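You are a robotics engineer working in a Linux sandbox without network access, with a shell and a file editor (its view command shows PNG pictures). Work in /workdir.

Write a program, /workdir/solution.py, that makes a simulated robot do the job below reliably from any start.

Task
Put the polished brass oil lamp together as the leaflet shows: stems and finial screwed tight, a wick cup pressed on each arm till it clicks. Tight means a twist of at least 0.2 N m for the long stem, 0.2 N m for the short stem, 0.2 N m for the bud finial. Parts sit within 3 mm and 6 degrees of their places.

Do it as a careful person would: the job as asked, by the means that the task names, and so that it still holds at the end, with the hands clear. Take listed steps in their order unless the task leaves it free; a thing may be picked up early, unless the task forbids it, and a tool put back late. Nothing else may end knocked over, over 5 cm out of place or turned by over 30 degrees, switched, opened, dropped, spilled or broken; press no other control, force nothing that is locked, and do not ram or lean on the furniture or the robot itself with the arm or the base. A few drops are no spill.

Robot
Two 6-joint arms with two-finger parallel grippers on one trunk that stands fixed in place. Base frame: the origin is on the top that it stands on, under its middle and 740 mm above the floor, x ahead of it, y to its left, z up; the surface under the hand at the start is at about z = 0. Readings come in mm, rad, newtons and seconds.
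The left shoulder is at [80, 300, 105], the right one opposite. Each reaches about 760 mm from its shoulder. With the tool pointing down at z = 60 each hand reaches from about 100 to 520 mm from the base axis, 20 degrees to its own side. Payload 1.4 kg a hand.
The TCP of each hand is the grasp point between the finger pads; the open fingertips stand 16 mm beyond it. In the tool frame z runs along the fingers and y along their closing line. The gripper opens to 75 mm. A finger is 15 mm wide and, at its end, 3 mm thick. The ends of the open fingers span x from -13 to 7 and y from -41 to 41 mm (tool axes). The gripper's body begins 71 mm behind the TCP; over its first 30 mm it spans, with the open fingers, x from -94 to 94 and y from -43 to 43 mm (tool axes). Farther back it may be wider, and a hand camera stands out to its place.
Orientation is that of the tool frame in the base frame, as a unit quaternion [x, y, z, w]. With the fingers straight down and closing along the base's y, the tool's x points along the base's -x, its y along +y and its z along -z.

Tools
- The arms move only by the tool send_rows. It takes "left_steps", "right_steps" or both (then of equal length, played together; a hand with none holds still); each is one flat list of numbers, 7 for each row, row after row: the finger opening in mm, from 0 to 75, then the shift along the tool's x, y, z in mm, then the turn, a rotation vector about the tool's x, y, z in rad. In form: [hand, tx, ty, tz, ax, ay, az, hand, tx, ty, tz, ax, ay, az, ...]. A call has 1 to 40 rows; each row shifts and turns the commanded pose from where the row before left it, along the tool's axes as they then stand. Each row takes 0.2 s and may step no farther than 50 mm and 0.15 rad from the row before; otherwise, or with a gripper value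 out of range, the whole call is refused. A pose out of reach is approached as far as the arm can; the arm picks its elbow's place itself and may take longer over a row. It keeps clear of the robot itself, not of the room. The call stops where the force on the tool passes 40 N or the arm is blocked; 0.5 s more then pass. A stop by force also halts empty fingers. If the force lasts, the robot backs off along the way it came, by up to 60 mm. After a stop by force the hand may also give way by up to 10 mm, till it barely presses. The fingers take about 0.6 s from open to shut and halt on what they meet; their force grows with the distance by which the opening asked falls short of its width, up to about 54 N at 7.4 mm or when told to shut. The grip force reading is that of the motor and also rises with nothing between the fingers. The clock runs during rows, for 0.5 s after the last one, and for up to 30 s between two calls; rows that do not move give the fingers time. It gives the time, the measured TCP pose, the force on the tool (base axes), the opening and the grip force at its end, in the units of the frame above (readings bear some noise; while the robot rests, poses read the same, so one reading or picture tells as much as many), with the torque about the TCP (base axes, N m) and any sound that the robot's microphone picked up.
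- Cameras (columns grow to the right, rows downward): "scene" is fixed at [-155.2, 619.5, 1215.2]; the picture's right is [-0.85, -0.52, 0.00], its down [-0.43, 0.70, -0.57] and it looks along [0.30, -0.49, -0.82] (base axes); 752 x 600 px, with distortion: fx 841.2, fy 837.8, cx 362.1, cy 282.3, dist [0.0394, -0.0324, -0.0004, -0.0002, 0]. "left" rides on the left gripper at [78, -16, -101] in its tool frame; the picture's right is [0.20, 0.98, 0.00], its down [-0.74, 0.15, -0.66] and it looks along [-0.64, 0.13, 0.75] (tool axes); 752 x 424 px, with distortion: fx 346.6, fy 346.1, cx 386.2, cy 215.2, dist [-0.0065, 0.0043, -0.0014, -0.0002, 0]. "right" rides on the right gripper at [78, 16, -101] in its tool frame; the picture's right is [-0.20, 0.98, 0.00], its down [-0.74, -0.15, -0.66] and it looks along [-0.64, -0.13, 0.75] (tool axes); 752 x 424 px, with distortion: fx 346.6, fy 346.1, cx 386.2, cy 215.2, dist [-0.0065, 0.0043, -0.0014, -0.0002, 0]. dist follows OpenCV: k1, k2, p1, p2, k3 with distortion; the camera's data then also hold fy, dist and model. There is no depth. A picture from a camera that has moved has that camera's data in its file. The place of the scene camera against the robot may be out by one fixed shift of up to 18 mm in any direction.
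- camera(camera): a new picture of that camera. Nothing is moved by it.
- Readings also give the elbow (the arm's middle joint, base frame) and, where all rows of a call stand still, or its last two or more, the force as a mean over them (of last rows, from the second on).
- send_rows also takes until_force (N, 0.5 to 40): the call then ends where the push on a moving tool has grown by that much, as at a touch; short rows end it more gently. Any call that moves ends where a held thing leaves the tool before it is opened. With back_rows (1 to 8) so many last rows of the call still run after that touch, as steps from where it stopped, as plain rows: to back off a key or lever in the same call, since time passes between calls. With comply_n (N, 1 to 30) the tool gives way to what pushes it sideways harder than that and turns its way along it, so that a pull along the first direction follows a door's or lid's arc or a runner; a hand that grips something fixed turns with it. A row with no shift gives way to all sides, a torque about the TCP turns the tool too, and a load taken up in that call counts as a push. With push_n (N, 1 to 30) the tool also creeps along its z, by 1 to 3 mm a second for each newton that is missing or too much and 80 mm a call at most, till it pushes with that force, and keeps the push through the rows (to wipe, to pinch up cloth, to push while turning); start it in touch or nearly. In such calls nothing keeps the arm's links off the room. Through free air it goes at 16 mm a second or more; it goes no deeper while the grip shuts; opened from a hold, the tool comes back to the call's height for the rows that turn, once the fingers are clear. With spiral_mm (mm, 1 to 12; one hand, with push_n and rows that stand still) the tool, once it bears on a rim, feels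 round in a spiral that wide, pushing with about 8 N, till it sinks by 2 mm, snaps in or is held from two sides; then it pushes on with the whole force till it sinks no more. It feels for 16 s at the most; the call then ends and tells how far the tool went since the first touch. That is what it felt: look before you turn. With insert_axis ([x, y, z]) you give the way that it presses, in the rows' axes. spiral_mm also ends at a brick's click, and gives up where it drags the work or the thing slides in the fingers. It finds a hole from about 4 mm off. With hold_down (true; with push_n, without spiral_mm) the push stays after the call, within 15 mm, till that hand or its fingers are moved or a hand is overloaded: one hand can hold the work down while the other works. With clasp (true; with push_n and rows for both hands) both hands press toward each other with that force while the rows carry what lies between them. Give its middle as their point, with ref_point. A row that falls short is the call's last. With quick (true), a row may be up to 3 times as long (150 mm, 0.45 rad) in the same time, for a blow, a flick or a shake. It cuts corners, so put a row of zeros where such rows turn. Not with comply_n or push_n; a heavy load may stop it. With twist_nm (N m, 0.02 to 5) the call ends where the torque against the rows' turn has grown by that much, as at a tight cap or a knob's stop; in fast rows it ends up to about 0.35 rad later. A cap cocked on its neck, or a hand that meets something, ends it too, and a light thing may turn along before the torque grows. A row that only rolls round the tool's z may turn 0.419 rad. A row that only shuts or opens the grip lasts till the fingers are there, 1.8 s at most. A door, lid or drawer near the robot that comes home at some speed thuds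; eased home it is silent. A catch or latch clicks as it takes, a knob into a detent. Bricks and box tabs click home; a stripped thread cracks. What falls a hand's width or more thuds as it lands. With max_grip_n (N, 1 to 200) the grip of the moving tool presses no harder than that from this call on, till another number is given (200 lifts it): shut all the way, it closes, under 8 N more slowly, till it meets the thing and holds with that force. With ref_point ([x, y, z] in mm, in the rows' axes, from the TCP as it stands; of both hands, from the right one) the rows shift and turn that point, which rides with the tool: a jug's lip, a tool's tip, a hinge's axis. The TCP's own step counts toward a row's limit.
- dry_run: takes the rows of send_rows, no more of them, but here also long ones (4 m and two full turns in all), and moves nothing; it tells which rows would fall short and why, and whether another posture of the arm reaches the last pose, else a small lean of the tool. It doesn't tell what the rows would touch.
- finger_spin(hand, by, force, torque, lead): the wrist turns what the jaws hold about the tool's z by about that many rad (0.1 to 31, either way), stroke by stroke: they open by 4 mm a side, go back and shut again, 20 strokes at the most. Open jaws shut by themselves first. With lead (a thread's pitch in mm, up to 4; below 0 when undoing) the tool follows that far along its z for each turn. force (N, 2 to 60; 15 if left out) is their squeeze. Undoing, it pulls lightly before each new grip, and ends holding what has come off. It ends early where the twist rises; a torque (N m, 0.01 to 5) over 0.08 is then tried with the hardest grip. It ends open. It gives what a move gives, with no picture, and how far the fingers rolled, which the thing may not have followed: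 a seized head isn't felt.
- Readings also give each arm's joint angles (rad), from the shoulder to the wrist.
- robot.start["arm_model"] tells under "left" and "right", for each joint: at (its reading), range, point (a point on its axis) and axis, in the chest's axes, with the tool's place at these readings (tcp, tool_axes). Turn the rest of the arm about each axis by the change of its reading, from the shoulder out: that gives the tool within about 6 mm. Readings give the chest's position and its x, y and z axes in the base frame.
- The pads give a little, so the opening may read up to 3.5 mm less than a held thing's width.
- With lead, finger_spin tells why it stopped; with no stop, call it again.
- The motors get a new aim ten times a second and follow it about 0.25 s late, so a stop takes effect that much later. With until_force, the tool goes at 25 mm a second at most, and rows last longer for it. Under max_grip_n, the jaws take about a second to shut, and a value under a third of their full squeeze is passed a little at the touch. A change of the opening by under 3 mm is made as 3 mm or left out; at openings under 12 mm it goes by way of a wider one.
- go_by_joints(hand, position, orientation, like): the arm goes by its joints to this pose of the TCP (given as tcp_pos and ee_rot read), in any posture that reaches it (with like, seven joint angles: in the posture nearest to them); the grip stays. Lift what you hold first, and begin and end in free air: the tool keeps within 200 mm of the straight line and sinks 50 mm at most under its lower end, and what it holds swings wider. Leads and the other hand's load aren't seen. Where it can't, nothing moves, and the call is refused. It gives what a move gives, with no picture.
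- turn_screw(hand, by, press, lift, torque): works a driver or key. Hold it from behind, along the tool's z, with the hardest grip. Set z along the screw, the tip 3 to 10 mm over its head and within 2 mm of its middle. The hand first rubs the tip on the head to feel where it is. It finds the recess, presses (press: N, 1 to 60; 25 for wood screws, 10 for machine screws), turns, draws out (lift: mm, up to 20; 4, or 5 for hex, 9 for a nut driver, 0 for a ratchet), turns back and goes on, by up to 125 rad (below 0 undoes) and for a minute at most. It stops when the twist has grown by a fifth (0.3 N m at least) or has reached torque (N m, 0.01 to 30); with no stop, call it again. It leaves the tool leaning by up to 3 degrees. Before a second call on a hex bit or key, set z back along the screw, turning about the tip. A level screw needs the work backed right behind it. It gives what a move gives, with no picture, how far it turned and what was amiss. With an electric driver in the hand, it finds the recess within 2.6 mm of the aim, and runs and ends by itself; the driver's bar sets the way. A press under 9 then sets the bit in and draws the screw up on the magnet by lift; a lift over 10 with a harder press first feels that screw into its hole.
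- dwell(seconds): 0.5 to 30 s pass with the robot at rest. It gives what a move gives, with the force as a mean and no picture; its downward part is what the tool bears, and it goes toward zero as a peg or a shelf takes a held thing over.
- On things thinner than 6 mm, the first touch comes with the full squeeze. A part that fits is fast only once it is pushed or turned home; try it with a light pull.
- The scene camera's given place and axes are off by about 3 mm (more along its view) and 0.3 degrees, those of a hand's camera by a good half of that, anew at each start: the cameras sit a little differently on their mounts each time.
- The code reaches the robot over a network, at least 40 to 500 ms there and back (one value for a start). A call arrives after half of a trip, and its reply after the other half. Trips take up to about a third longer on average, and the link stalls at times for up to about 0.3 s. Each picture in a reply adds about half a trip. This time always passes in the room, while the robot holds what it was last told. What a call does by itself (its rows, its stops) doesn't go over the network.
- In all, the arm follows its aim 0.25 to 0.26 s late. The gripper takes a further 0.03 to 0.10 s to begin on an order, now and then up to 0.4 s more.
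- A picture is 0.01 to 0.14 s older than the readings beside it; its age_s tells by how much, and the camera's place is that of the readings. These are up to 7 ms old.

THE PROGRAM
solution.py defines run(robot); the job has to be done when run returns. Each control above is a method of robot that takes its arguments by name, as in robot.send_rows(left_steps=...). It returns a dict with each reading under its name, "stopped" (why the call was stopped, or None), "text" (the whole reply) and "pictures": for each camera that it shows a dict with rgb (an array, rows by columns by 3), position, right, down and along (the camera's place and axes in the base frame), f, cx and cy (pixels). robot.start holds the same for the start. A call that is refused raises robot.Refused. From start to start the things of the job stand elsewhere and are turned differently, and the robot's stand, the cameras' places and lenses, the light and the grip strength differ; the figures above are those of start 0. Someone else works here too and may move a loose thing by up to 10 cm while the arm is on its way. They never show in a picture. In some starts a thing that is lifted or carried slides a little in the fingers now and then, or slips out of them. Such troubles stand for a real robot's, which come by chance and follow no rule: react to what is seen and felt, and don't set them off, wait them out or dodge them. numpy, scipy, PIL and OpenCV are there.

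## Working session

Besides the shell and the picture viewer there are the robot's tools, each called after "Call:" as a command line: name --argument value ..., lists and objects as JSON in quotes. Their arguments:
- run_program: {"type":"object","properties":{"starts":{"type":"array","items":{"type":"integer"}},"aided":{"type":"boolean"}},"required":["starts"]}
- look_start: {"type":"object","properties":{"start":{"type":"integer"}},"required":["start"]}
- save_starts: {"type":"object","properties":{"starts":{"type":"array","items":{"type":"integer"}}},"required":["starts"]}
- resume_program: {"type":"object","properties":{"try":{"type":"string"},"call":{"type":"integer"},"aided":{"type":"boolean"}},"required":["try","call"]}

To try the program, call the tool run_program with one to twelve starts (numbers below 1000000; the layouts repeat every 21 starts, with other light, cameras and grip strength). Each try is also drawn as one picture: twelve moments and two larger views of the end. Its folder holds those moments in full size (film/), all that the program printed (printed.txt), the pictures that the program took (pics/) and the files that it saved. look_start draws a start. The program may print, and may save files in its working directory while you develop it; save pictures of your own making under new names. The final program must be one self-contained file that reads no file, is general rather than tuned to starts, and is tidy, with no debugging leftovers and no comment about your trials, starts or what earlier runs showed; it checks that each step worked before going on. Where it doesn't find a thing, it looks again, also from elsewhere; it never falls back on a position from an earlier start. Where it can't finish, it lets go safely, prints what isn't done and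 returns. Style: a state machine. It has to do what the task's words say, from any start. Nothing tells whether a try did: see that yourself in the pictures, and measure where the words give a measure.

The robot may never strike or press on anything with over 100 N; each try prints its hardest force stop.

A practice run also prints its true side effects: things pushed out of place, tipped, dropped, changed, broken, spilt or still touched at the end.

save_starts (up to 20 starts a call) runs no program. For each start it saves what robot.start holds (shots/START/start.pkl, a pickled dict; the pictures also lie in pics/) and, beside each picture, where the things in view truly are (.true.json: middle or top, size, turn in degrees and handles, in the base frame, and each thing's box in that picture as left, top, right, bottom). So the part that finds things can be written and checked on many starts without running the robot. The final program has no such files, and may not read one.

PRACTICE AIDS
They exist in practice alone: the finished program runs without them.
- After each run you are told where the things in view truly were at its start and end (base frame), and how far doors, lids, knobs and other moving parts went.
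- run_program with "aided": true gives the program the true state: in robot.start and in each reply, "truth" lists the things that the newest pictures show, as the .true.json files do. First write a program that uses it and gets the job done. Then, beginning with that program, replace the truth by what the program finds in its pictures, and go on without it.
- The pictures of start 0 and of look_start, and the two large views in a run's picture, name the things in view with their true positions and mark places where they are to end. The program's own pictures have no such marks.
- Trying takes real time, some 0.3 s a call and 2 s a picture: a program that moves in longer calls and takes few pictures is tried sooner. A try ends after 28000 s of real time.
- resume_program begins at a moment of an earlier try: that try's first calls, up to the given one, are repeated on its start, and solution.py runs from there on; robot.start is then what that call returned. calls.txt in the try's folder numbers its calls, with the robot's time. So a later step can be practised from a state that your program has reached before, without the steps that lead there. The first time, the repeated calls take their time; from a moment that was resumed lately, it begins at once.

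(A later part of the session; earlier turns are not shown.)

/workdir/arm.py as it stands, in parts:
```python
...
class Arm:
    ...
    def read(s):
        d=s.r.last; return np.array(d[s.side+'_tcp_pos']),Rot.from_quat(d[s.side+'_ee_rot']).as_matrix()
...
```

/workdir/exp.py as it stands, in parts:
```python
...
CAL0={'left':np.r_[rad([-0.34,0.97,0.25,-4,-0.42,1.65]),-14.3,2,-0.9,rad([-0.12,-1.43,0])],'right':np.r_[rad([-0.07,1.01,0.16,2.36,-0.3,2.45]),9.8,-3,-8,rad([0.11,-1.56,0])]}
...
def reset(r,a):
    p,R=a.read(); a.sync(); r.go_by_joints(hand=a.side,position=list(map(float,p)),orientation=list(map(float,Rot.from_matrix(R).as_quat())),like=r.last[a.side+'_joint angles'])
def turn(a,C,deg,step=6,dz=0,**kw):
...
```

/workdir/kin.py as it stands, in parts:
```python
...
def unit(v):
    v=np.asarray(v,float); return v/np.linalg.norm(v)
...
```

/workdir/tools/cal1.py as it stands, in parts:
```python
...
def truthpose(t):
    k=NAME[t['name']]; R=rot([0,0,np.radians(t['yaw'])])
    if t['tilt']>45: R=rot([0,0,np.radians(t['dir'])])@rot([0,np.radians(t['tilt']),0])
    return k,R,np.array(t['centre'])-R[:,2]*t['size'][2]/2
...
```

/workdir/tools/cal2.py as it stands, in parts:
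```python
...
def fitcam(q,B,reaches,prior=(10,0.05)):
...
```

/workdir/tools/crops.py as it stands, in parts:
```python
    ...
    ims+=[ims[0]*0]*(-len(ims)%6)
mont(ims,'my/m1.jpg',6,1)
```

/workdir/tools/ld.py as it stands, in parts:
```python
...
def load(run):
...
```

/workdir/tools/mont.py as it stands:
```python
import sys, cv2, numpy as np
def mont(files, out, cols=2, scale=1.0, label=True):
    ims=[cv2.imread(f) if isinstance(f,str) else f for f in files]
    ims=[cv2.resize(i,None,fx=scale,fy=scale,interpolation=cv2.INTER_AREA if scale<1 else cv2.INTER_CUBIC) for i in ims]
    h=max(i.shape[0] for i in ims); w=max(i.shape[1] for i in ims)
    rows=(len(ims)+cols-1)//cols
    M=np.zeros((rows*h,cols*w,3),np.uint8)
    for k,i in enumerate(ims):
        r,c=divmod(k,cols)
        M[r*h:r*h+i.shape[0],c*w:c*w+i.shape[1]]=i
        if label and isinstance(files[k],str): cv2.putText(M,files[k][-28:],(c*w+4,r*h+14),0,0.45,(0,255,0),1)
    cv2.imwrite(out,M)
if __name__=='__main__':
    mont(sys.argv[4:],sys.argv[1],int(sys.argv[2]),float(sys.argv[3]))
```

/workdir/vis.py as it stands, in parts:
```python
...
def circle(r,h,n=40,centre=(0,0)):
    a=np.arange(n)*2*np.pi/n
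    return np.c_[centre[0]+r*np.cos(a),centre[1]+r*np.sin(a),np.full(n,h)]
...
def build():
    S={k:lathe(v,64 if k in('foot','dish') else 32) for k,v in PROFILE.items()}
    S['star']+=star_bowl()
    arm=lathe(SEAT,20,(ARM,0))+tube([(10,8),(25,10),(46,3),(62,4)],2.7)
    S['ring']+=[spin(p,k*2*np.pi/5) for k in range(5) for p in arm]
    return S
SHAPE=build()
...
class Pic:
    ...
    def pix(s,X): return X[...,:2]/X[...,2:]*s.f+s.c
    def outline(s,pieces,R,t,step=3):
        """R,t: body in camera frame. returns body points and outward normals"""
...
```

Call:
run_program --starts '[0]' --aided true

```text
start 0: the program ran to its end; ended at 110 s after 65 calls; force stops 0; side effects: none; picture: runs/022_start0/film.png
truly, at the start (base frame, mm): lamp foot middle [322.0, 39.0, 46.0], turned -5.0 degrees; wide drip dish middle [280.0, 282.0, 10.0], turned -4.0 degrees; large bead middle [391.0, 246.0, 14.0], turned 72.0 degrees; five-armed ring middle [468.0, -250.0, 12.0], turned -15.0 degrees; small bead middle [521.0, 40.0, 10.0], turned 86.0 degrees; small star dish middle [494.0, 138.0, 11.0], turned 105.0 degrees; long stem middle [86.0, 106.0, 14.0], turned -46.0 degrees; short stem middle [291.0, -87.0, 13.0], turned -163.0 degrees; bud finial middle [456.0, -431.0, 13.0], turned -61.0 degrees; wick cup middle [321.0, -250.0, 11.0], turned 125.0 degrees; wick cup middle [146.0, -51.0, 11.0], turned 23.0 degrees; wick cup middle [225.0, -223.0, 11.0], turned -63.0 degrees; wick cup middle [366.0, -472.0, 11.0], turned 112.0 degrees; wick cup middle [299.0, -389.0, 11.0], turned 164.0 degrees; leaflet middle [689.0, -51.0, 133.0], turned -88.0 degrees
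truly, at the end (base frame, mm): lamp foot middle [322.0, 39.0, 46.0], turned -5.0 degrees; wide drip dish middle [280.0, 282.0, 10.0], turned -4.0 degrees; large bead middle [391.0, 246.0, 14.0], turned 72.0 degrees; five-armed ring middle [468.0, -250.0, 12.0], turned -15.0 degrees; small bead middle [521.0, 40.0, 10.0], turned 86.0 degrees; long stem middle [86.0, 106.0, 14.0], turned -46.0 degrees; short stem middle [291.0, -87.0, 13.0], turned -163.0 degrees; bud finial middle [456.0, -431.0, 13.0], turned -61.0 degrees; wick cup middle [321.0, -250.0, 11.0], turned 125.0 degrees; wick cup middle [146.0, -51.0, 11.0], turned 23.0 degrees; wick cup middle [225.0, -223.0, 11.0], turned -63.0 degrees; wick cup middle [366.0, -472.0, 11.0], turned 112.0 degrees; wick cup middle [299.0, -389.0, 11.0], turned 164.0 degrees
```

```bash
cd /workdir && cat tools/cal1.py | head -20; cat > tools/rect.py <<'E'
import sys; sys.path.insert(0,'tools')
from cal2 import *
from exp import CAL0,thing
from mont import mont
L,P=load(22); S0=L[0][2]
names=['large','star','star','drip','foot','long','small bead','short','cup','cup','finial','ring','ring','ring','ring']
ims=[]
for p,n in zip(P,names):
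    s=p['cam']; k=Kin(S0,s); j=np.array(p['read'][s+'_joint angles'])[J6]; c=CAL0[s]; base=np.array([60,300*(1 if s=='left' else -1),64])
    p0,R0=k.fk(j); p1,R1=k.fk(j+c[:6]); Bm=rot(c[9:]); p1=Bm@(p1-base)+base+c[6:9]; R1=Bm@R1
    q=Pic(p); q.o=p1+R1@R0.T@(q.o-p0); q.R=R1@R0.T@q.R; q.fm=np.zeros((424,752),np.uint8)
    t=dict([t for t in S0['truth'] if n in t['name']][-1]); t['dir']=t['yaw']
    if n in('ring','star'): t['yaw']+=18
    B=[list(truthpose(t))]
    sc,_=fitcam(q,B,(12,8,5,4,3,3),prior=(2,.01)); kk,R,o=B[0]
    H=t['size'][2]; ctr=o+R[:,2]*H/2; v=unit(ctr-q.o); ex=unit(np.cross(v,R[:,2])); ey=np.cross(ex,v)
    W=max(t['size'])/2+4; N=600; g=np.linspace(-W,W,N); X=ctr+g[None,:,None]*ex-g[:,None,None]*ey
    u=q.pix((X-q.o)@q.R); im=cv2.remap(q.rgb,u[...,0].astype('f4'),u[...,1].astype('f4'),cv2.INTER_CUBIC)
    im=(255*(im.clip(0,255)/255)**.7).astype('u1')[:,:,::-1].copy()
    Xo,_=q.outline(SHAPE[kk],q.R.T@R,q.R.T@(o-q.o),2); d=Xo@R.T+o-q.o; d=q.o+d*(np.linalg.norm(ctr-q.o)/(d@v))[:,None]-ctr
    for a,b in zip(d@ex,d@ey): cv2.circle(im,(int((a+W)/2/W*N),int((W-b)/2/W*N)),1,(255,255,0),-1)
    cv2.putText(im,f'{n} el{np.degrees(np.arcsin(-v@R[:,2])):.0f} W{2*W} sc{sc:.2f}',(4,16),0,.6,(0,255,0),2); ims.append(im)
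mont([ims[i] for i in (0,6,8,5,7,10)],'my/m1.jpg',3); mont([ims[i] for i in (1,2,3,4,11,13)],'my/m2.jpg',3)
E
python tools/rect.py
```

```text
import sys; sys.path.insert(0,'tools')
from ld import *; from mont import mont
from vis import *
NAME={'lamp foot':'foot','wide drip dish':'dish','large bead':'large','small bead':'small','five-armed ring':'ring','small star dish':'star','long stem':'long','short stem':'short','bud finial':'finial','wick cup':'cup'}
def truthpose(t):
    k=NAME[t['name']]; R=rot([0,0,np.radians(t['yaw'])])
    if t['tilt']>45: R=rot([0,0,np.radians(t['dir'])])@rot([0,np.radians(t['tilt']),0])
    return k,R,np.array(t['centre'])-R[:,2]*t['size'][2]/2
if __name__=='__main__':
    L,P=load(6); PO=pickle.load(open('my/poses6.pkl','rb'))
    T=[t for t in L[0][2]['truth'] if t['name']!='leaflet']
    for t in T: t['dir']=t['yaw']
    B=[truthpose(t) for t in T]
    ims=[]
    for p in [P[i] for i in (0,16,20,40,48,68)]:
        q=Pic(p)
        if p['file'] in PO: q.o,q.R=PO[p['file']]
        im=q.rgb[:,:,::-1].astype(np.uint8).copy()
        for k,R,t in B:
            Rc,tc=q.R.T@R,q.R.T@(t-q.o)
```

View /workdir/my/m1.jpg

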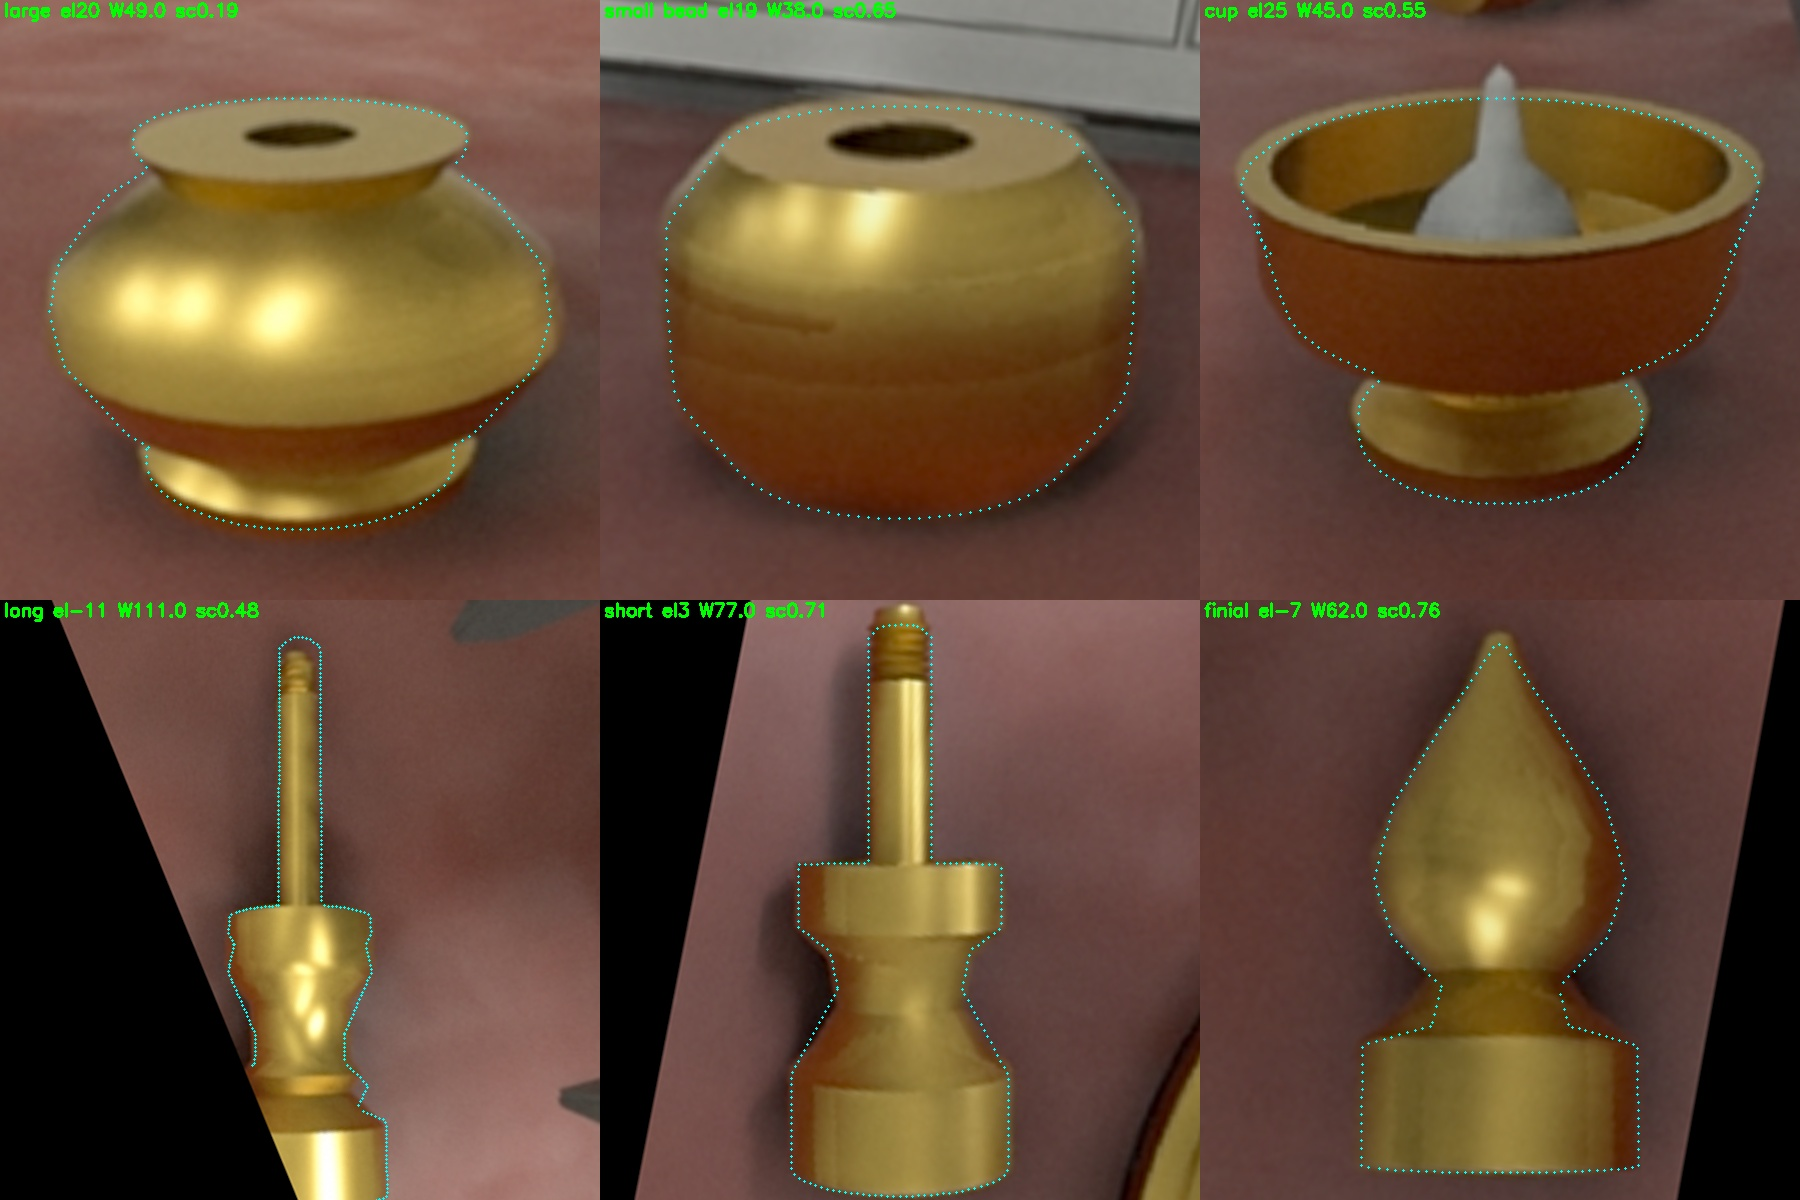

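View /workdir/my/m2.jpg

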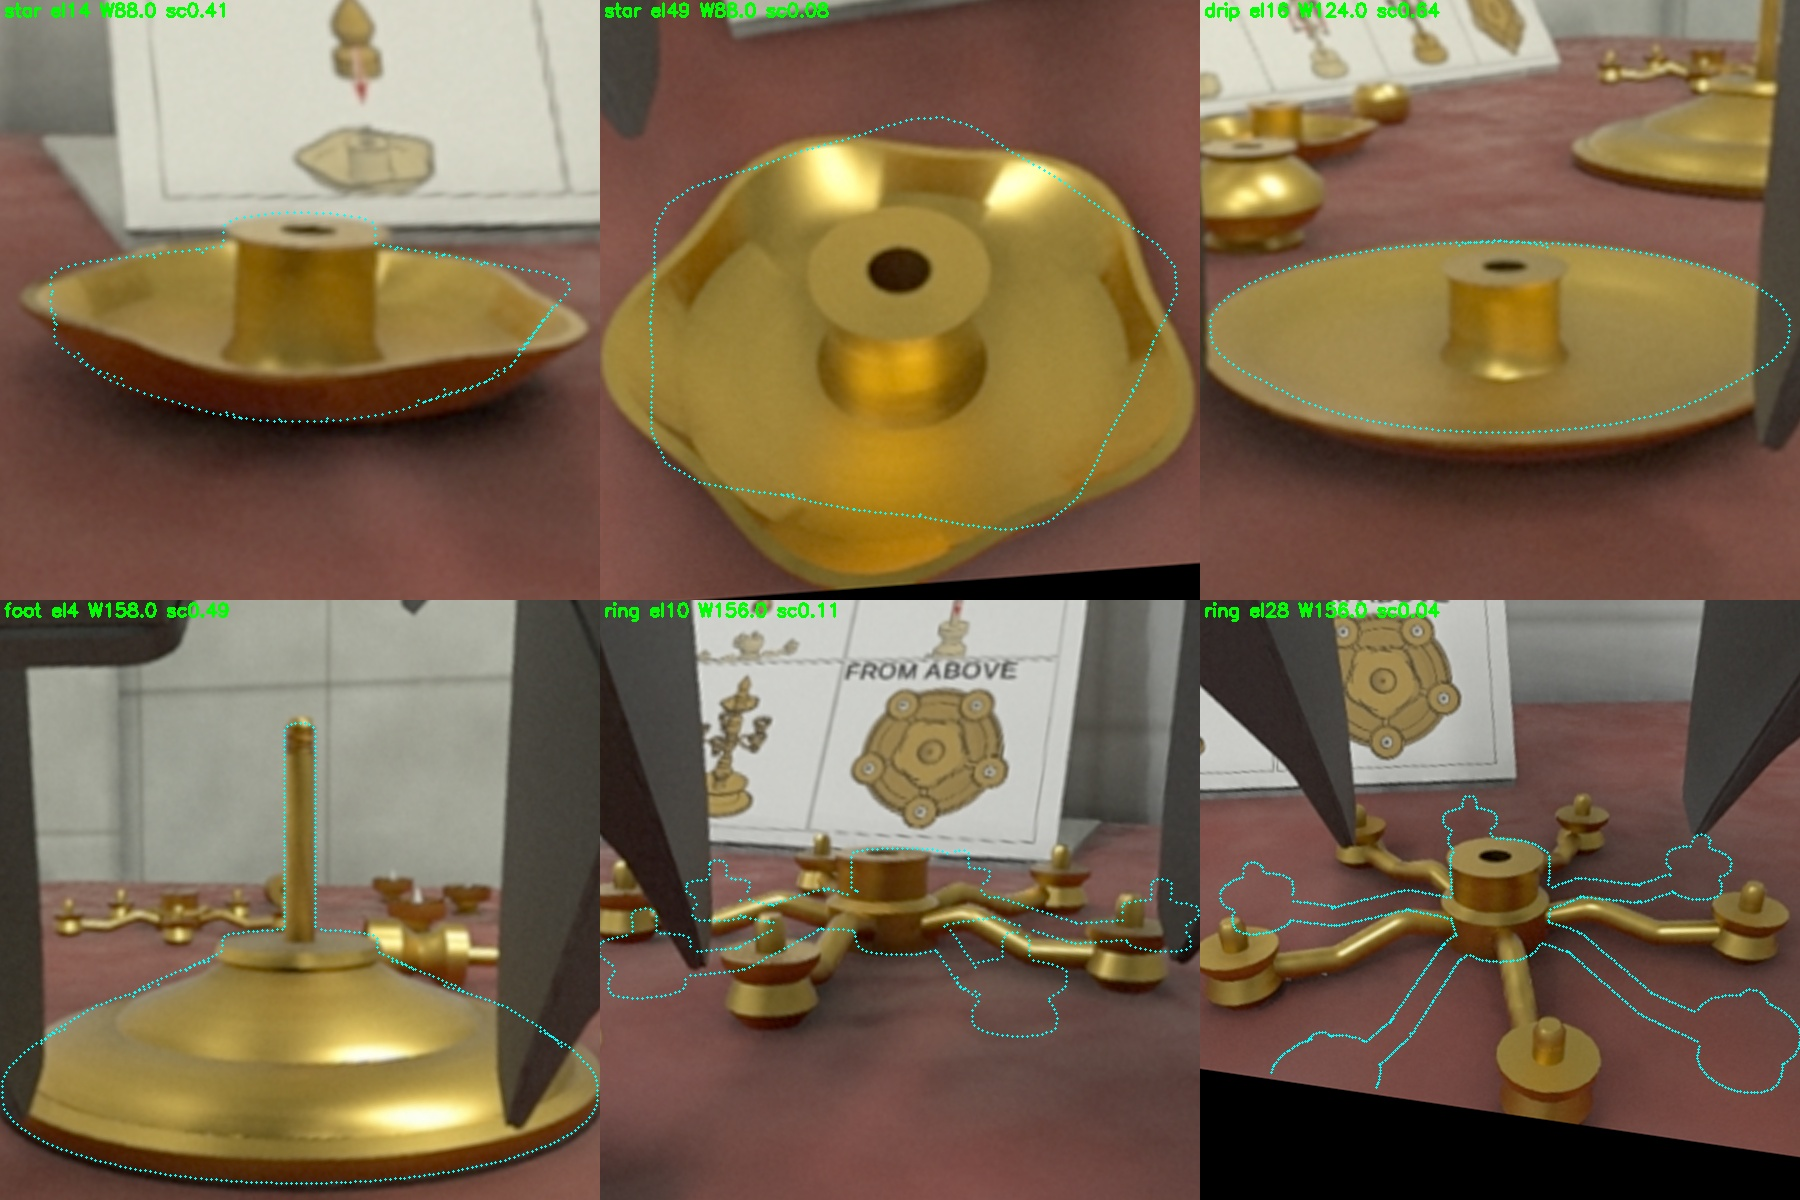

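```bash
cd /workdir
mkdir -p src && cat > src/a_base.py <<'E'
"""Assembles the brass oil lamp.

Outlines of the parts are fitted to the pictures. One Kalman filter holds the poses of the parts together with
the errors of the arms and the cameras, so every picture also calibrates the arm that took it. A state machine
fetches the parts in the leaflet's order, fits each one and checks it before it goes on.

Lengths are in mm, angles in rad, poses are 4 x 4 matrices, and the table top is the plane z = 0.
"""
import itertools
from collections import Counter, namedtuple

import cv2
import numpy as np
from scipy.sparse.csgraph import dijkstra
from scipy.spatial import ConvexHull
from scipy.spatial.transform import Rotation

# ---------------------------------------------------------------------------------------------------- geometry

X, Y, Z = np.eye(3)
DEG = np.pi / 180
FIFTH = 2 * np.pi / 5


def norm(v):
    return np.linalg.norm(v, axis=-1)


def unit(v):
    v = np.asarray(v, float)
    return v / np.maximum(norm(v), 1e-9)[..., None]


def wrap(angle, period=2 * np.pi):
    return (angle + period / 2) % period - period / 2


def heading(v):
    return np.arctan2(v[..., 1], v[..., 0])


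def towards(angle):
    return np.stack([np.cos(angle), np.sin(angle), np.zeros_like(angle)], -1)


def shift(p):
    p = np.asarray(p, float)
    T = np.zeros(p.shape[:-1] + (4, 4)) + np.eye(4)
    T[..., :3, 3] = p
    return T


def spin(axis, angle):
    """Turn about the coordinate axis "x", "y" or "z"."""
    i, j = {"x": (1, 2), "y": (2, 0), "z": (0, 1)}[axis]
    T = np.zeros(np.shape(angle) + (4, 4)) + np.eye(4)
    T[..., i, i] = T[..., j, j] = np.cos(angle)
    T[..., j, i] = np.sin(angle)
    T[..., i, j] = -np.sin(angle)
    return T


def turn(vector):
    T = np.eye(4)
    T[:3, :3] = cv2.Rodrigues(np.asarray(vector, float))[0]
    return T


def turn_vector(T):
    return Rotation.from_matrix(T[..., :3, :3]).as_rotvec()


def inverse(T):
    return np.linalg.inv(T)


def origin(T):
    return T[..., :3, 3]


def apply(T, points):
    return np.asarray(points, float) @ np.swapaxes(T[..., :3, :3], -1, -2) + (
        origin(T) if np.ndim(points) == 1 else origin(T)[..., None, :])


def about(point, T):
    """The motion T, carried out about a point instead of the origin."""
    return shift(point) @ T @ shift(-np.asarray(point))


def tilt_of(T):
    return np.arccos(np.clip(T[..., 2, 2], -1, 1))


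def attitude(yaw, pitch, lean=0.0):
    """Tool orientation: fingers down at pitch 0 and swung toward the direction yaw by a positive pitch."""
    return spin("z", yaw) @ spin("x", lean) @ spin("y", np.pi - np.asarray(pitch))


def grid(*axes):
    return [a.ravel() for a in np.meshgrid(*axes, indexing="ij")]


E
cat > src/b_shapes.py <<'E'
# ------------------------------------------------------------------------------------------------------- parts

# Turned outlines as (radius, height), from the bottom up.
PROFILES = {
    "foot": [(75, 0), (75, 3), (72, 6.5), (66, 11), (58, 15.5), (44, 20), (30, 27), (19, 31), (20.5, 32), (20.5, 35), (4, 35), (4, 89), (2.7, 92)],
    "dish": [(40, 0), (50, 2), (58, 7.5), (58, 9), (11, 9), (12, 20)],
    "large": [(14, 0), (14, 1), (11.5, 3.5), (16, 6), (19.6, 10), (20.4, 13), (19.6, 16.5), (16, 21.5), (11.5, 24.5), (13.3, 28)],
    "long": [(15, 0), (15, 12), (10, 16), (12, 19), (8, 23), (8, 28), (13, 39), (12, 44), (13, 46), (13, 50), (4, 50), (4, 100), (2.7, 103)],
    "ring": [(11, 0), (13.5, 6), (13.5, 11), (11, 13), (12, 16), (12.5, 24)],
    "small": [(11, 0), (14.5, 5), (15, 10), (14.5, 15), (11, 20)],
    "short": [(14, 0), (14, 12), (8, 22), (9, 27), (13, 30), (13, 38), (4, 38), (4, 67), (2.7, 70)],
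    "star": [(11, 0), (11, 19), (12, 22)],
    "finial": [(14, 0), (14, 12), (6.5, 18), (11, 23), (13, 29), (11, 37), (5, 47), (1.5, 54)],
    "cup": [(11, 0), (11, 1.5), (7, 4.5), (13, 8), (17, 12), (17.7, 19), (18.7, 21)],
    "seat": [(6, 0), (8, 3), (6, 8), (9.5, 11.5), (9.5, 13.5), (2.7, 13.5), (2.7, 19.5), (1.5, 21)],
}
SPOKE = [(10, 7), (24, 10), (42, 4), (62, 5)]          # middle line of an arm of the ring
SPOKE_RADIUS = 2.8
ARM_LENGTH = 68.0                                       # from the ring's axis to a peg
STAR_BOWL = [(22, 0, 0), (32, 1, 4), (38.5, 4, 10), (38.5, 4, 12)]    # mean radius, swing toward the points, height

Rest = namedtuple("Rest", "tilt height")                # a way to lie on the table; height of the part's origin


def circle(radius, height, count):
    return towards(np.arange(count) * 2 * np.pi / count) * radius + height * Z


def turned(profile):
    """A turned body as a list of convex point sets."""
    profile = np.array(profile, float)
    count = 64 if profile[:, 0].max() > 30 else 28
    edges = np.diff(profile, axis=0)
    hollow = edges[:-1, 0] * edges[1:, 1] < edges[:-1, 1] * edges[1:, 0]
    cuts = [0, *(np.flatnonzero(hollow) + 1), len(profile) - 1]
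    return [np.vstack([circle(r, h, count) for r, h in profile[a:b + 1]]) for a, b in zip(cuts, cuts[1:])]


def ring_arm():
    pieces = [piece + ARM_LENGTH * X for piece in turned(PROFILES["seat"])]
    for (x0, z0), (x1, z1) in zip(SPOKE, SPOKE[1:]):
        section = apply(spin("y", np.arctan2(x1 - x0, z1 - z0)), circle(SPOKE_RADIUS, 0, 12))
        pieces.append(np.vstack([section + (x0, 0, z0), section + (x1, 0, z1)]))
    return pieces


def star_point():
    pieces = []
    for first, last, count in ((-0.5, -0.25, 3), (-0.25, 0.25, 9), (0.25, 0.5, 3)):
        a = np.linspace(first, last, count) * FIFTH
        rims = [towards(a) * (r + swing * np.cos(5 * a))[:, None] + h * Z for r, swing, h in STAR_BOWL]
        pieces.append(np.vstack(rims + [-3 * X, STAR_BOWL[-1][2] * Z - 3 * X]))
    return pieces


class Kind:
    """What is known of a part beforehand: its outline, rough cylinders (radius, bottom, top) and mass in kg."""

    def __init__(self, name, title, mass, balance, cylinders, fifth=()):
        self.name, self.title, self.mass, self.balance = name, title, mass, balance
        self.cylinders = np.array(cylinders, float)
        self.round = not fifth
        self.pieces = turned(PROFILES[name]) + [apply(spin("z", k * FIFTH), p) for k in range(5) for p in fifth]
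        points = np.vstack(self.pieces)
        section = np.unique(np.c_[norm(points[:, :2]), points[:, 2]].round(1), axis=0)
        self.radius, self.height = section.max(0)
        self.size = max(2 * self.radius, self.height)
        self.rests = self._rests(np.vstack([section, section * (-1, 1)]))

    def _rests(self, section):
        """The sides of the hull that have the centre of mass above them."""
        hull = section[ConvexHull(section).vertices]
        rests = []
        for a, b in zip(hull, np.roll(hull, -1, 0)):
            along = unit(b - a)
            if along[1] >= 0 and 2 < ((0, self.balance) - a) @ along < norm(b - a) - 2:
                rests.append(Rest(abs(heading(along)), a[0] * along[1] - a[1] * along[0]))
        if self.name in ("large", "small"):
            rests = [Rest(0, 0), Rest(np.pi / 2, self.radius)]
        return sorted(rests)[:1 if self.name == "foot" else None]


KINDS = {kind.name: kind for kind in (
    Kind("foot", "lamp foot", 1.2, 10, [(75, 0, 12), (58, 12, 22), (36, 22, 35), (4, 35, 92)]),
    Kind("dish", "drip dish", 0.22, 5, [(58, 0, 9), (12, 9, 20)]),
    Kind("large", "large bead", 0.25, 14, [(20, 0, 28)]),
    Kind("long", "long stem", 0.28, 27, [(15, 0, 50), (4, 50, 103)]),
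    Kind("ring", "five-armed ring", 0.33, 9, [(78, 0, 14), (13, 14, 24)], ring_arm()),
    Kind("small", "small bead", 0.15, 10, [(15, 0, 20)]),
    Kind("short", "short stem", 0.18, 21, [(14, 0, 38), (4, 38, 70)]),
    Kind("star", "star dish", 0.15, 7, [(42, 0, 12), (12, 12, 22)], star_point()),
    Kind("finial", "bud finial", 0.16, 20, [(14, 0, 40), (8, 40, 54)]),
    Kind("cup", "wick cup", 0.1, 12, [(11, 0, 7), (18.5, 7, 22)]),
)}


E
cat > src/c_robot.py <<'E'
# ------------------------------------------------------------------------------------------- the robot's build

SIDES = {"left": 1, "right": -1}
SHOULDER = np.array([20.0, 105.0])                      # out from and up along the first joint's axis
UPPER_ARM, FOREARM, FOREARM_KINK, WRIST = 264.0, np.hypot(60, 245), np.arctan2(60, 245), 74.0
WRIST_TO_TCP = np.array([44.0, 0.0, 166.35])
JOINT_MIN = np.array([-2.0, -1.536, 0.45, -1.536, -1.45, -2.059])
JOINT_MAX = np.array([2.0, 2.059, 3.0, 1.536, 1.45, 2.059])
STIFFNESS = np.array([80.0, 80, 80, 9.5, 10, 10])       # N m per rad
CAMERA_MOUNTS = {"left": shift([77.8, -16.3, -99.8]) @ turn([-0.5996, -0.4879, 1.3038]),
                 "right": shift([77.35, 16.3, -101.3]) @ turn([-0.5149, -0.6324, 1.6899])}
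# Corners of a finger in the tool frame: x, z and the thickness there.
FINGER = np.array([(6, 16, 3), (-8, 16, 3), (7, -5, 11), (-20, -5, 8), (8, -47, 28), (-41, -35, 12),
                   (8, -71, 28), (-92, -71, 12)], float)


def forward(q):
    """Tool poses in the frame of the arm's base, and the places of shoulder, elbow, fourth joint and wrist."""
    q = np.asarray(q, float)
    slopes = np.cumsum(q[..., 1:4], -1) - (0, FOREARM_KINK, 0)
    links = np.stack([np.sin(slopes), np.cos(slopes)], -1) * np.array([UPPER_ARM, FOREARM, WRIST])[:, None]
    flat = SHOULDER + np.cumsum(np.concatenate([0 * links[..., :1, :], links], -2), -2)
    joints = flat[..., :1] * towards(q[..., :1]) + flat[..., 1:] * Z
    T = spin("z", q[..., 0]) @ spin("y", slopes[..., 2]) @ spin("x", q[..., 4]) @ spin("z", q[..., 5])
    return shift(joints[..., 3, :]) @ T @ shift(WRIST_TO_TCP), joints


def backward(T):
    """Joint angles for tool poses in the frame of the arm's base; beyond its reach the elbow is stretched."""
    wrist = apply(T, -WRIST_TO_TCP)
    swing = heading(wrist)
    M = spin("z", -swing) @ T
    slope = np.arctan2(M[..., 0, 2], M[..., 2, 2]) % (2 * np.pi)
    out = norm(wrist[..., :2]) - SHOULDER[0] - WRIST * np.sin(slope)
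    up = wrist[..., 2] - SHOULDER[1] - WRIST * np.cos(slope)
    bend = np.arccos(np.clip((out ** 2 + up ** 2 - UPPER_ARM ** 2 - FOREARM ** 2) / (2 * UPPER_ARM * FOREARM), -1, 1))
    shoulder = np.arctan2(out, up) - np.arctan2(FOREARM * np.sin(bend), UPPER_ARM + FOREARM * np.cos(bend))
    elbow = bend + FOREARM_KINK
    return np.stack([swing, shoulder, elbow, slope - shoulder - elbow, -np.arcsin(np.clip(M[..., 1, 2], -1, 1)),
                     np.arctan2(M[..., 1, 0], M[..., 1, 1])], -1)


def joint_axes(q):
    """A point on each joint's axis and its direction."""
    T, joints = forward(q)
    across, fifth = towards(q[0] + np.pi / 2), (T @ spin("z", -q[5]))[:3, 0]
    return np.vstack([0 * Z, joints, joints[3]]), np.array([Z, across, across, across, fifth, T[:3, 2]])


def joint_torques(q, point, force):
    """Torques in N m that a force at a point of the hand puts on the joints."""
    pivots, axes = joint_axes(q)
    return np.cross(axes, point - pivots) @ force / 1000


def own_weight(q):
    """Rough torques of the arm's own weight."""
    T, joints = forward(q)
    masses = [(2, 1.2, joints[:2].mean(0)), (3, 1.0, joints[1:3].mean(0)), (4, 0.85, joints[2:].mean(0)),
              (6, 0.8, apply(T, [-35, 0, -95]))]
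    return sum(joint_torques(q, point, -9.81 * mass * Z) * (np.arange(6) < count) for count, mass, point in masses)


def hand_solids(opening):
    """Fingers and palm as convex bodies, each given by its planes in the tool frame."""
    x, z, thick = FINGER.T
    finger = np.vstack([np.c_[x, 0 * x, z], np.c_[x, thick, z]]) + opening / 2 * Y
    palm = np.array(list(itertools.product((-94, 12), (-62, 62), (-160, -66))), float)
    return [ConvexHull(points).equations for points in (finger, finger * (1, -1, 1), palm)]


def hand_balls(side, opening):
    """Balls (x, y, z, radius) that fill the hand, in the tool frame."""
    finger = np.array([(3, 2, 13, 3), (-5, 2, 13, 3), (2, 3.5, 4, 5), (-8, 3, 4, 5), (0, 6, -7, 7), (-15, 5, -8, 7),
                       (-2, 9, -21, 10), (-21, 6, -22, 9), (-5, 13, -38, 14), (-33, 8, -39, 11), (-6, 14, -58, 16),
                       (-32, 12, -60, 15), (-55, 8, -55, 11), (-78, 7, -68, 11)], float) + (0, opening / 2, 0, 0)
    palm = [(x, y, -84, 18) for x in (-6, -44, -80) for y in (-42, -14, 14, 42)]
    motors = [(-44, 0, z, 36) for z in (-110, -140, -170)]
    y = -16 * SIDES[side]
    camera = [(85, y, -110, 22), (55, 0.7 * y, -116, 13), (30, 0.5 * y, -116, 13), (5, 0.3 * y, -116, 14)]
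    return np.vstack([finger, finger * (1, -1, 1, 1), palm, motors, camera])


def link_balls(joints):
    """Centres and radii of balls along the upper arm, the forearm and the wrist."""
    at = np.r_[np.linspace(0.2, 2, 12), 2.5]
    weights = np.maximum(0, 1 - np.abs(at[:, None] - np.arange(4)))
    return weights @ joints, np.interp(at, [0, 0.8, 1.2, 1.6, 3], [42, 42, 58, 45, 38])


# ------------------------------------------------------------------------------------------------------ filter

class Belief:
    """Kalman filter over the errors of a tree of frames."""

    def __init__(self):
        self.frames = []
        self.cov = np.zeros((0, 0))

    def add(self, frame, count):
        frame.index = len(self.cov) + np.arange(count)
        self.cov = np.pad(self.cov, (0, count))
        self.frames.append(frame)

    def remove(self, frame):
        self.cov = np.delete(np.delete(self.cov, frame.index, 0), frame.index, 1)
        self.frames.remove(frame)
        for other in self.frames:
            other.index = other.index - len(frame.index) * (other.index > frame.index[0])

    def blur(self, index, sigma, keep=1.0):
        """Scales some of the errors by keep and adds new, independent ones."""
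        self.cov[index] *= np.reshape(keep, (-1, 1))
        self.cov[:, index] *= keep
        self.cov[index, index] += np.square(sigma)

    def update(self, jacobian, information, pull):
        """Takes in a measurement of jacobian @ errors, given in information form."""
        cross = self.cov @ jacobian.T
        gain = cross @ np.linalg.inv(np.eye(len(pull)) + information @ jacobian @ cross)
        self.cov -= gain @ information @ cross.T
        self.cov = (self.cov + self.cov.T) / 2
        errors = gain @ pull
        for frame in self.frames:
            frame.correct(errors[frame.index])


class Frame:
    """A pose in a parent frame. Its errors are a shift and a turn along the parent's axes."""

    def __init__(self, belief, parent, local, sigma):
        self.belief = belief
        belief.add(self, len(sigma))
        self.put(parent, local, sigma)

    def put(self, parent, local, sigma):
        self.parent, self.local = parent, local
        self.belief.blur(self.index, sigma, 0.0)

    def loosen(self, sigma):
        self.belief.blur(self.index, sigma)

    def correct(self, error):
        self.local = shift(error[:3]) @ about(origin(self.local), turn(error[3:])) @ self.local

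    @property
    def pose(self):
        return self.parent.pose @ self.local if self.parent else self.local

    def own_jacobian(self, point):
        jacobian = np.eye(6)
        jacobian[:3, 3:] = np.cross(np.eye(3), point - origin(self.local)).T
        return jacobian

    def jacobian(self, point):
        """How all errors shift a point that rides on this frame and turn the frame, in world axes."""
        if self.parent:
            jacobian, above = self.parent.jacobian(point), self.parent.pose
        else:
            jacobian, above = np.zeros((6, len(self.belief.cov))), np.eye(4)
        jacobian[:, self.index] = np.kron(np.eye(2), above[:3, :3]) @ self.own_jacobian(apply(inverse(above), point))
        return jacobian


class Hand(Frame):
    """The true tool frame. Each joint is off its reading by an offset, a give under load, play, and a remainder
    that changes as the arm moves."""

    SIGMA = np.array([[0.02, 0.02, 0.02, 0.06, 0.03, 0.04],
                      [0.0, 0.002, 0.002, 0.004, 0.004, 0.004],
                      [0.003, 0.003, 0.003, 0.005, 0.005, 0.005],
                      [0.003, 0.002, 0.002, 0.004, 0.004, 0.004]])

    def __init__(self, belief, side):
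        self.side = side
        self.errors = np.zeros((4, 6))
        self.read, self.terms, self.opening, self.mass = np.zeros(6), np.ones((4, 6)), 75.0, 0.0
        base = Frame(belief, None, shift([60, 300 * SIDES[side], 0]), [10, 10, 8, 0.015, 0.025, 0.002])
        super().__init__(belief, base, np.eye(4), self.SIGMA.ravel())
        self.camera = Frame(belief, self, CAMERA_MOUNTS[side], [1.5] * 3 + [0.015] * 3)

    def terms_at(self, q):
        torque = own_weight(q) + joint_torques(q, origin(forward(q)[0]), -9.81 * self.mass * Z)
        return np.array([np.ones(6), torque, np.tanh(torque / 0.05), np.ones(6)])

    def follow(self, read, opening):
        """Takes in new readings."""
        keep = np.exp(-norm(read - self.read) / 0.5)
        self.belief.blur(self.index[-6:], self.SIGMA[-1] * np.sqrt(1 - keep ** 2), keep)
        self.errors[-1] *= keep
        self.read, self.opening, self.terms = read, opening, self.terms_at(read)
        self.local = forward(self.joints)[0]

    @property
    def joints(self):
        return self.read + (self.errors * self.terms).sum(0)

    def correct(self, error):
        self.errors += error.reshape(-1, 6)
        self.local = forward(self.joints)[0]

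    def own_jacobian(self, point):
        pivots, axes = joint_axes(self.joints)
        per_joint = np.c_[np.cross(axes, point - pivots), axes].T
        return np.hstack([per_joint * term for term in self.terms])


class Part(Frame):
    """A brass part: on the table (no parent), in a hand or on the lamp. It is sure once it was seen from near."""

    def __init__(self, belief, kind, local, sigma):
        super().__init__(belief, None, local, sigma)
        self.kind, self.sure, self.detail = kind, False, 0.0

    @property
    def centre(self):
        return apply(self.pose, self.kind.height / 2 * Z)


E
python - <<'E'
import pickle,sys,numpy as np
exec(open('/workdir/src/a_base.py').read()+open('/workdir/src/b_shapes.py').read()+open('/workdir/src/c_robot.py').read())
np.set_printoptions(precision=3,suppress=True)
for k in KINDS.values(): print(k.name,len(k.pieces),[(round(r.tilt/DEG),round(float(r.height),1)) for r in k.rests])
M={s:[] for s in SIDES}
for n in range(40):
    S=pickle.load(open(f'/workdir/shots/{n}/start.pkl','rb'))
    for s in SIDES:
        T=shift(S[s+'_tcp_pos']); T[:3,:3]=Rotation.from_quat(S[s+'_ee_rot']).as_matrix(); p=S['pictures'][s]
        C=shift(p['position']); C[:3,:3]=np.c_[p['right'],p['down'],p['along']]
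        m=inverse(T)@C; M[s].append(np.r_[origin(m)-origin(CAMERA_MOUNTS[s]),turn_vector(m@inverse(CAMERA_MOUNTS[s]))])
        if n==8: q=backward(shift([-60,-300*SIDES[s],0])@T); print(q,S[s+'_joint angles'],S[s+'_ee_rot'],origin(forward(q)[0]),p['right'],p['position'])
for s in M: print(np.std(M[s],0))
E
```

```text
foot 4 [(0, -0.0)]
dish 2 [(0, -0.0), (180, 20.0)]
large 3 [(0, 0.0), (90, 20.4)]
long 6 [(0, -0.0), (93, 15.6), (180, 103.0)]
ring 32 [(0, -0.0), (180, 24.0)]
small 1 [(0, 0.0), (90, 15.0)]
short 4 [(0, -0.0), (92, 14.5), (180, 70.0)]
star 17 [(0, -0.0), (180, 22.0)]
finial 3 [(0, -0.0), (93, 14.7)]
cup 3 [(0, -0.0), (63, 9.8), (180, 21.0)]
[-0.006  0.448  1.325  1.388  0.002 -0.006] [0.005, 0.447, 0.0, 1.326, 1.388, 1.569, 0.007] [0.0, 1.0, -0.001, -0.01] [337.7  -2.6 113. ] [-0.205  0.979  0.002] [321.3 281.8 214.9]
[-1.085  0.37   1.406  1.354  0.013 -1.083] [-1.086, 0.37, 0.0, 1.405, 1.354, 1.583, -1.084] [0.001, 1.0, -0.008, -0.003] [ 127.1 -328.3  119.9] [ 0.204  0.979 -0.016] [ 110.4 -611.3  221.2]
[0.532 0.464 0.257 0.001 0.001 0.001]
[0.809 0.64  0.19  0.001 0.001 0.001]
```

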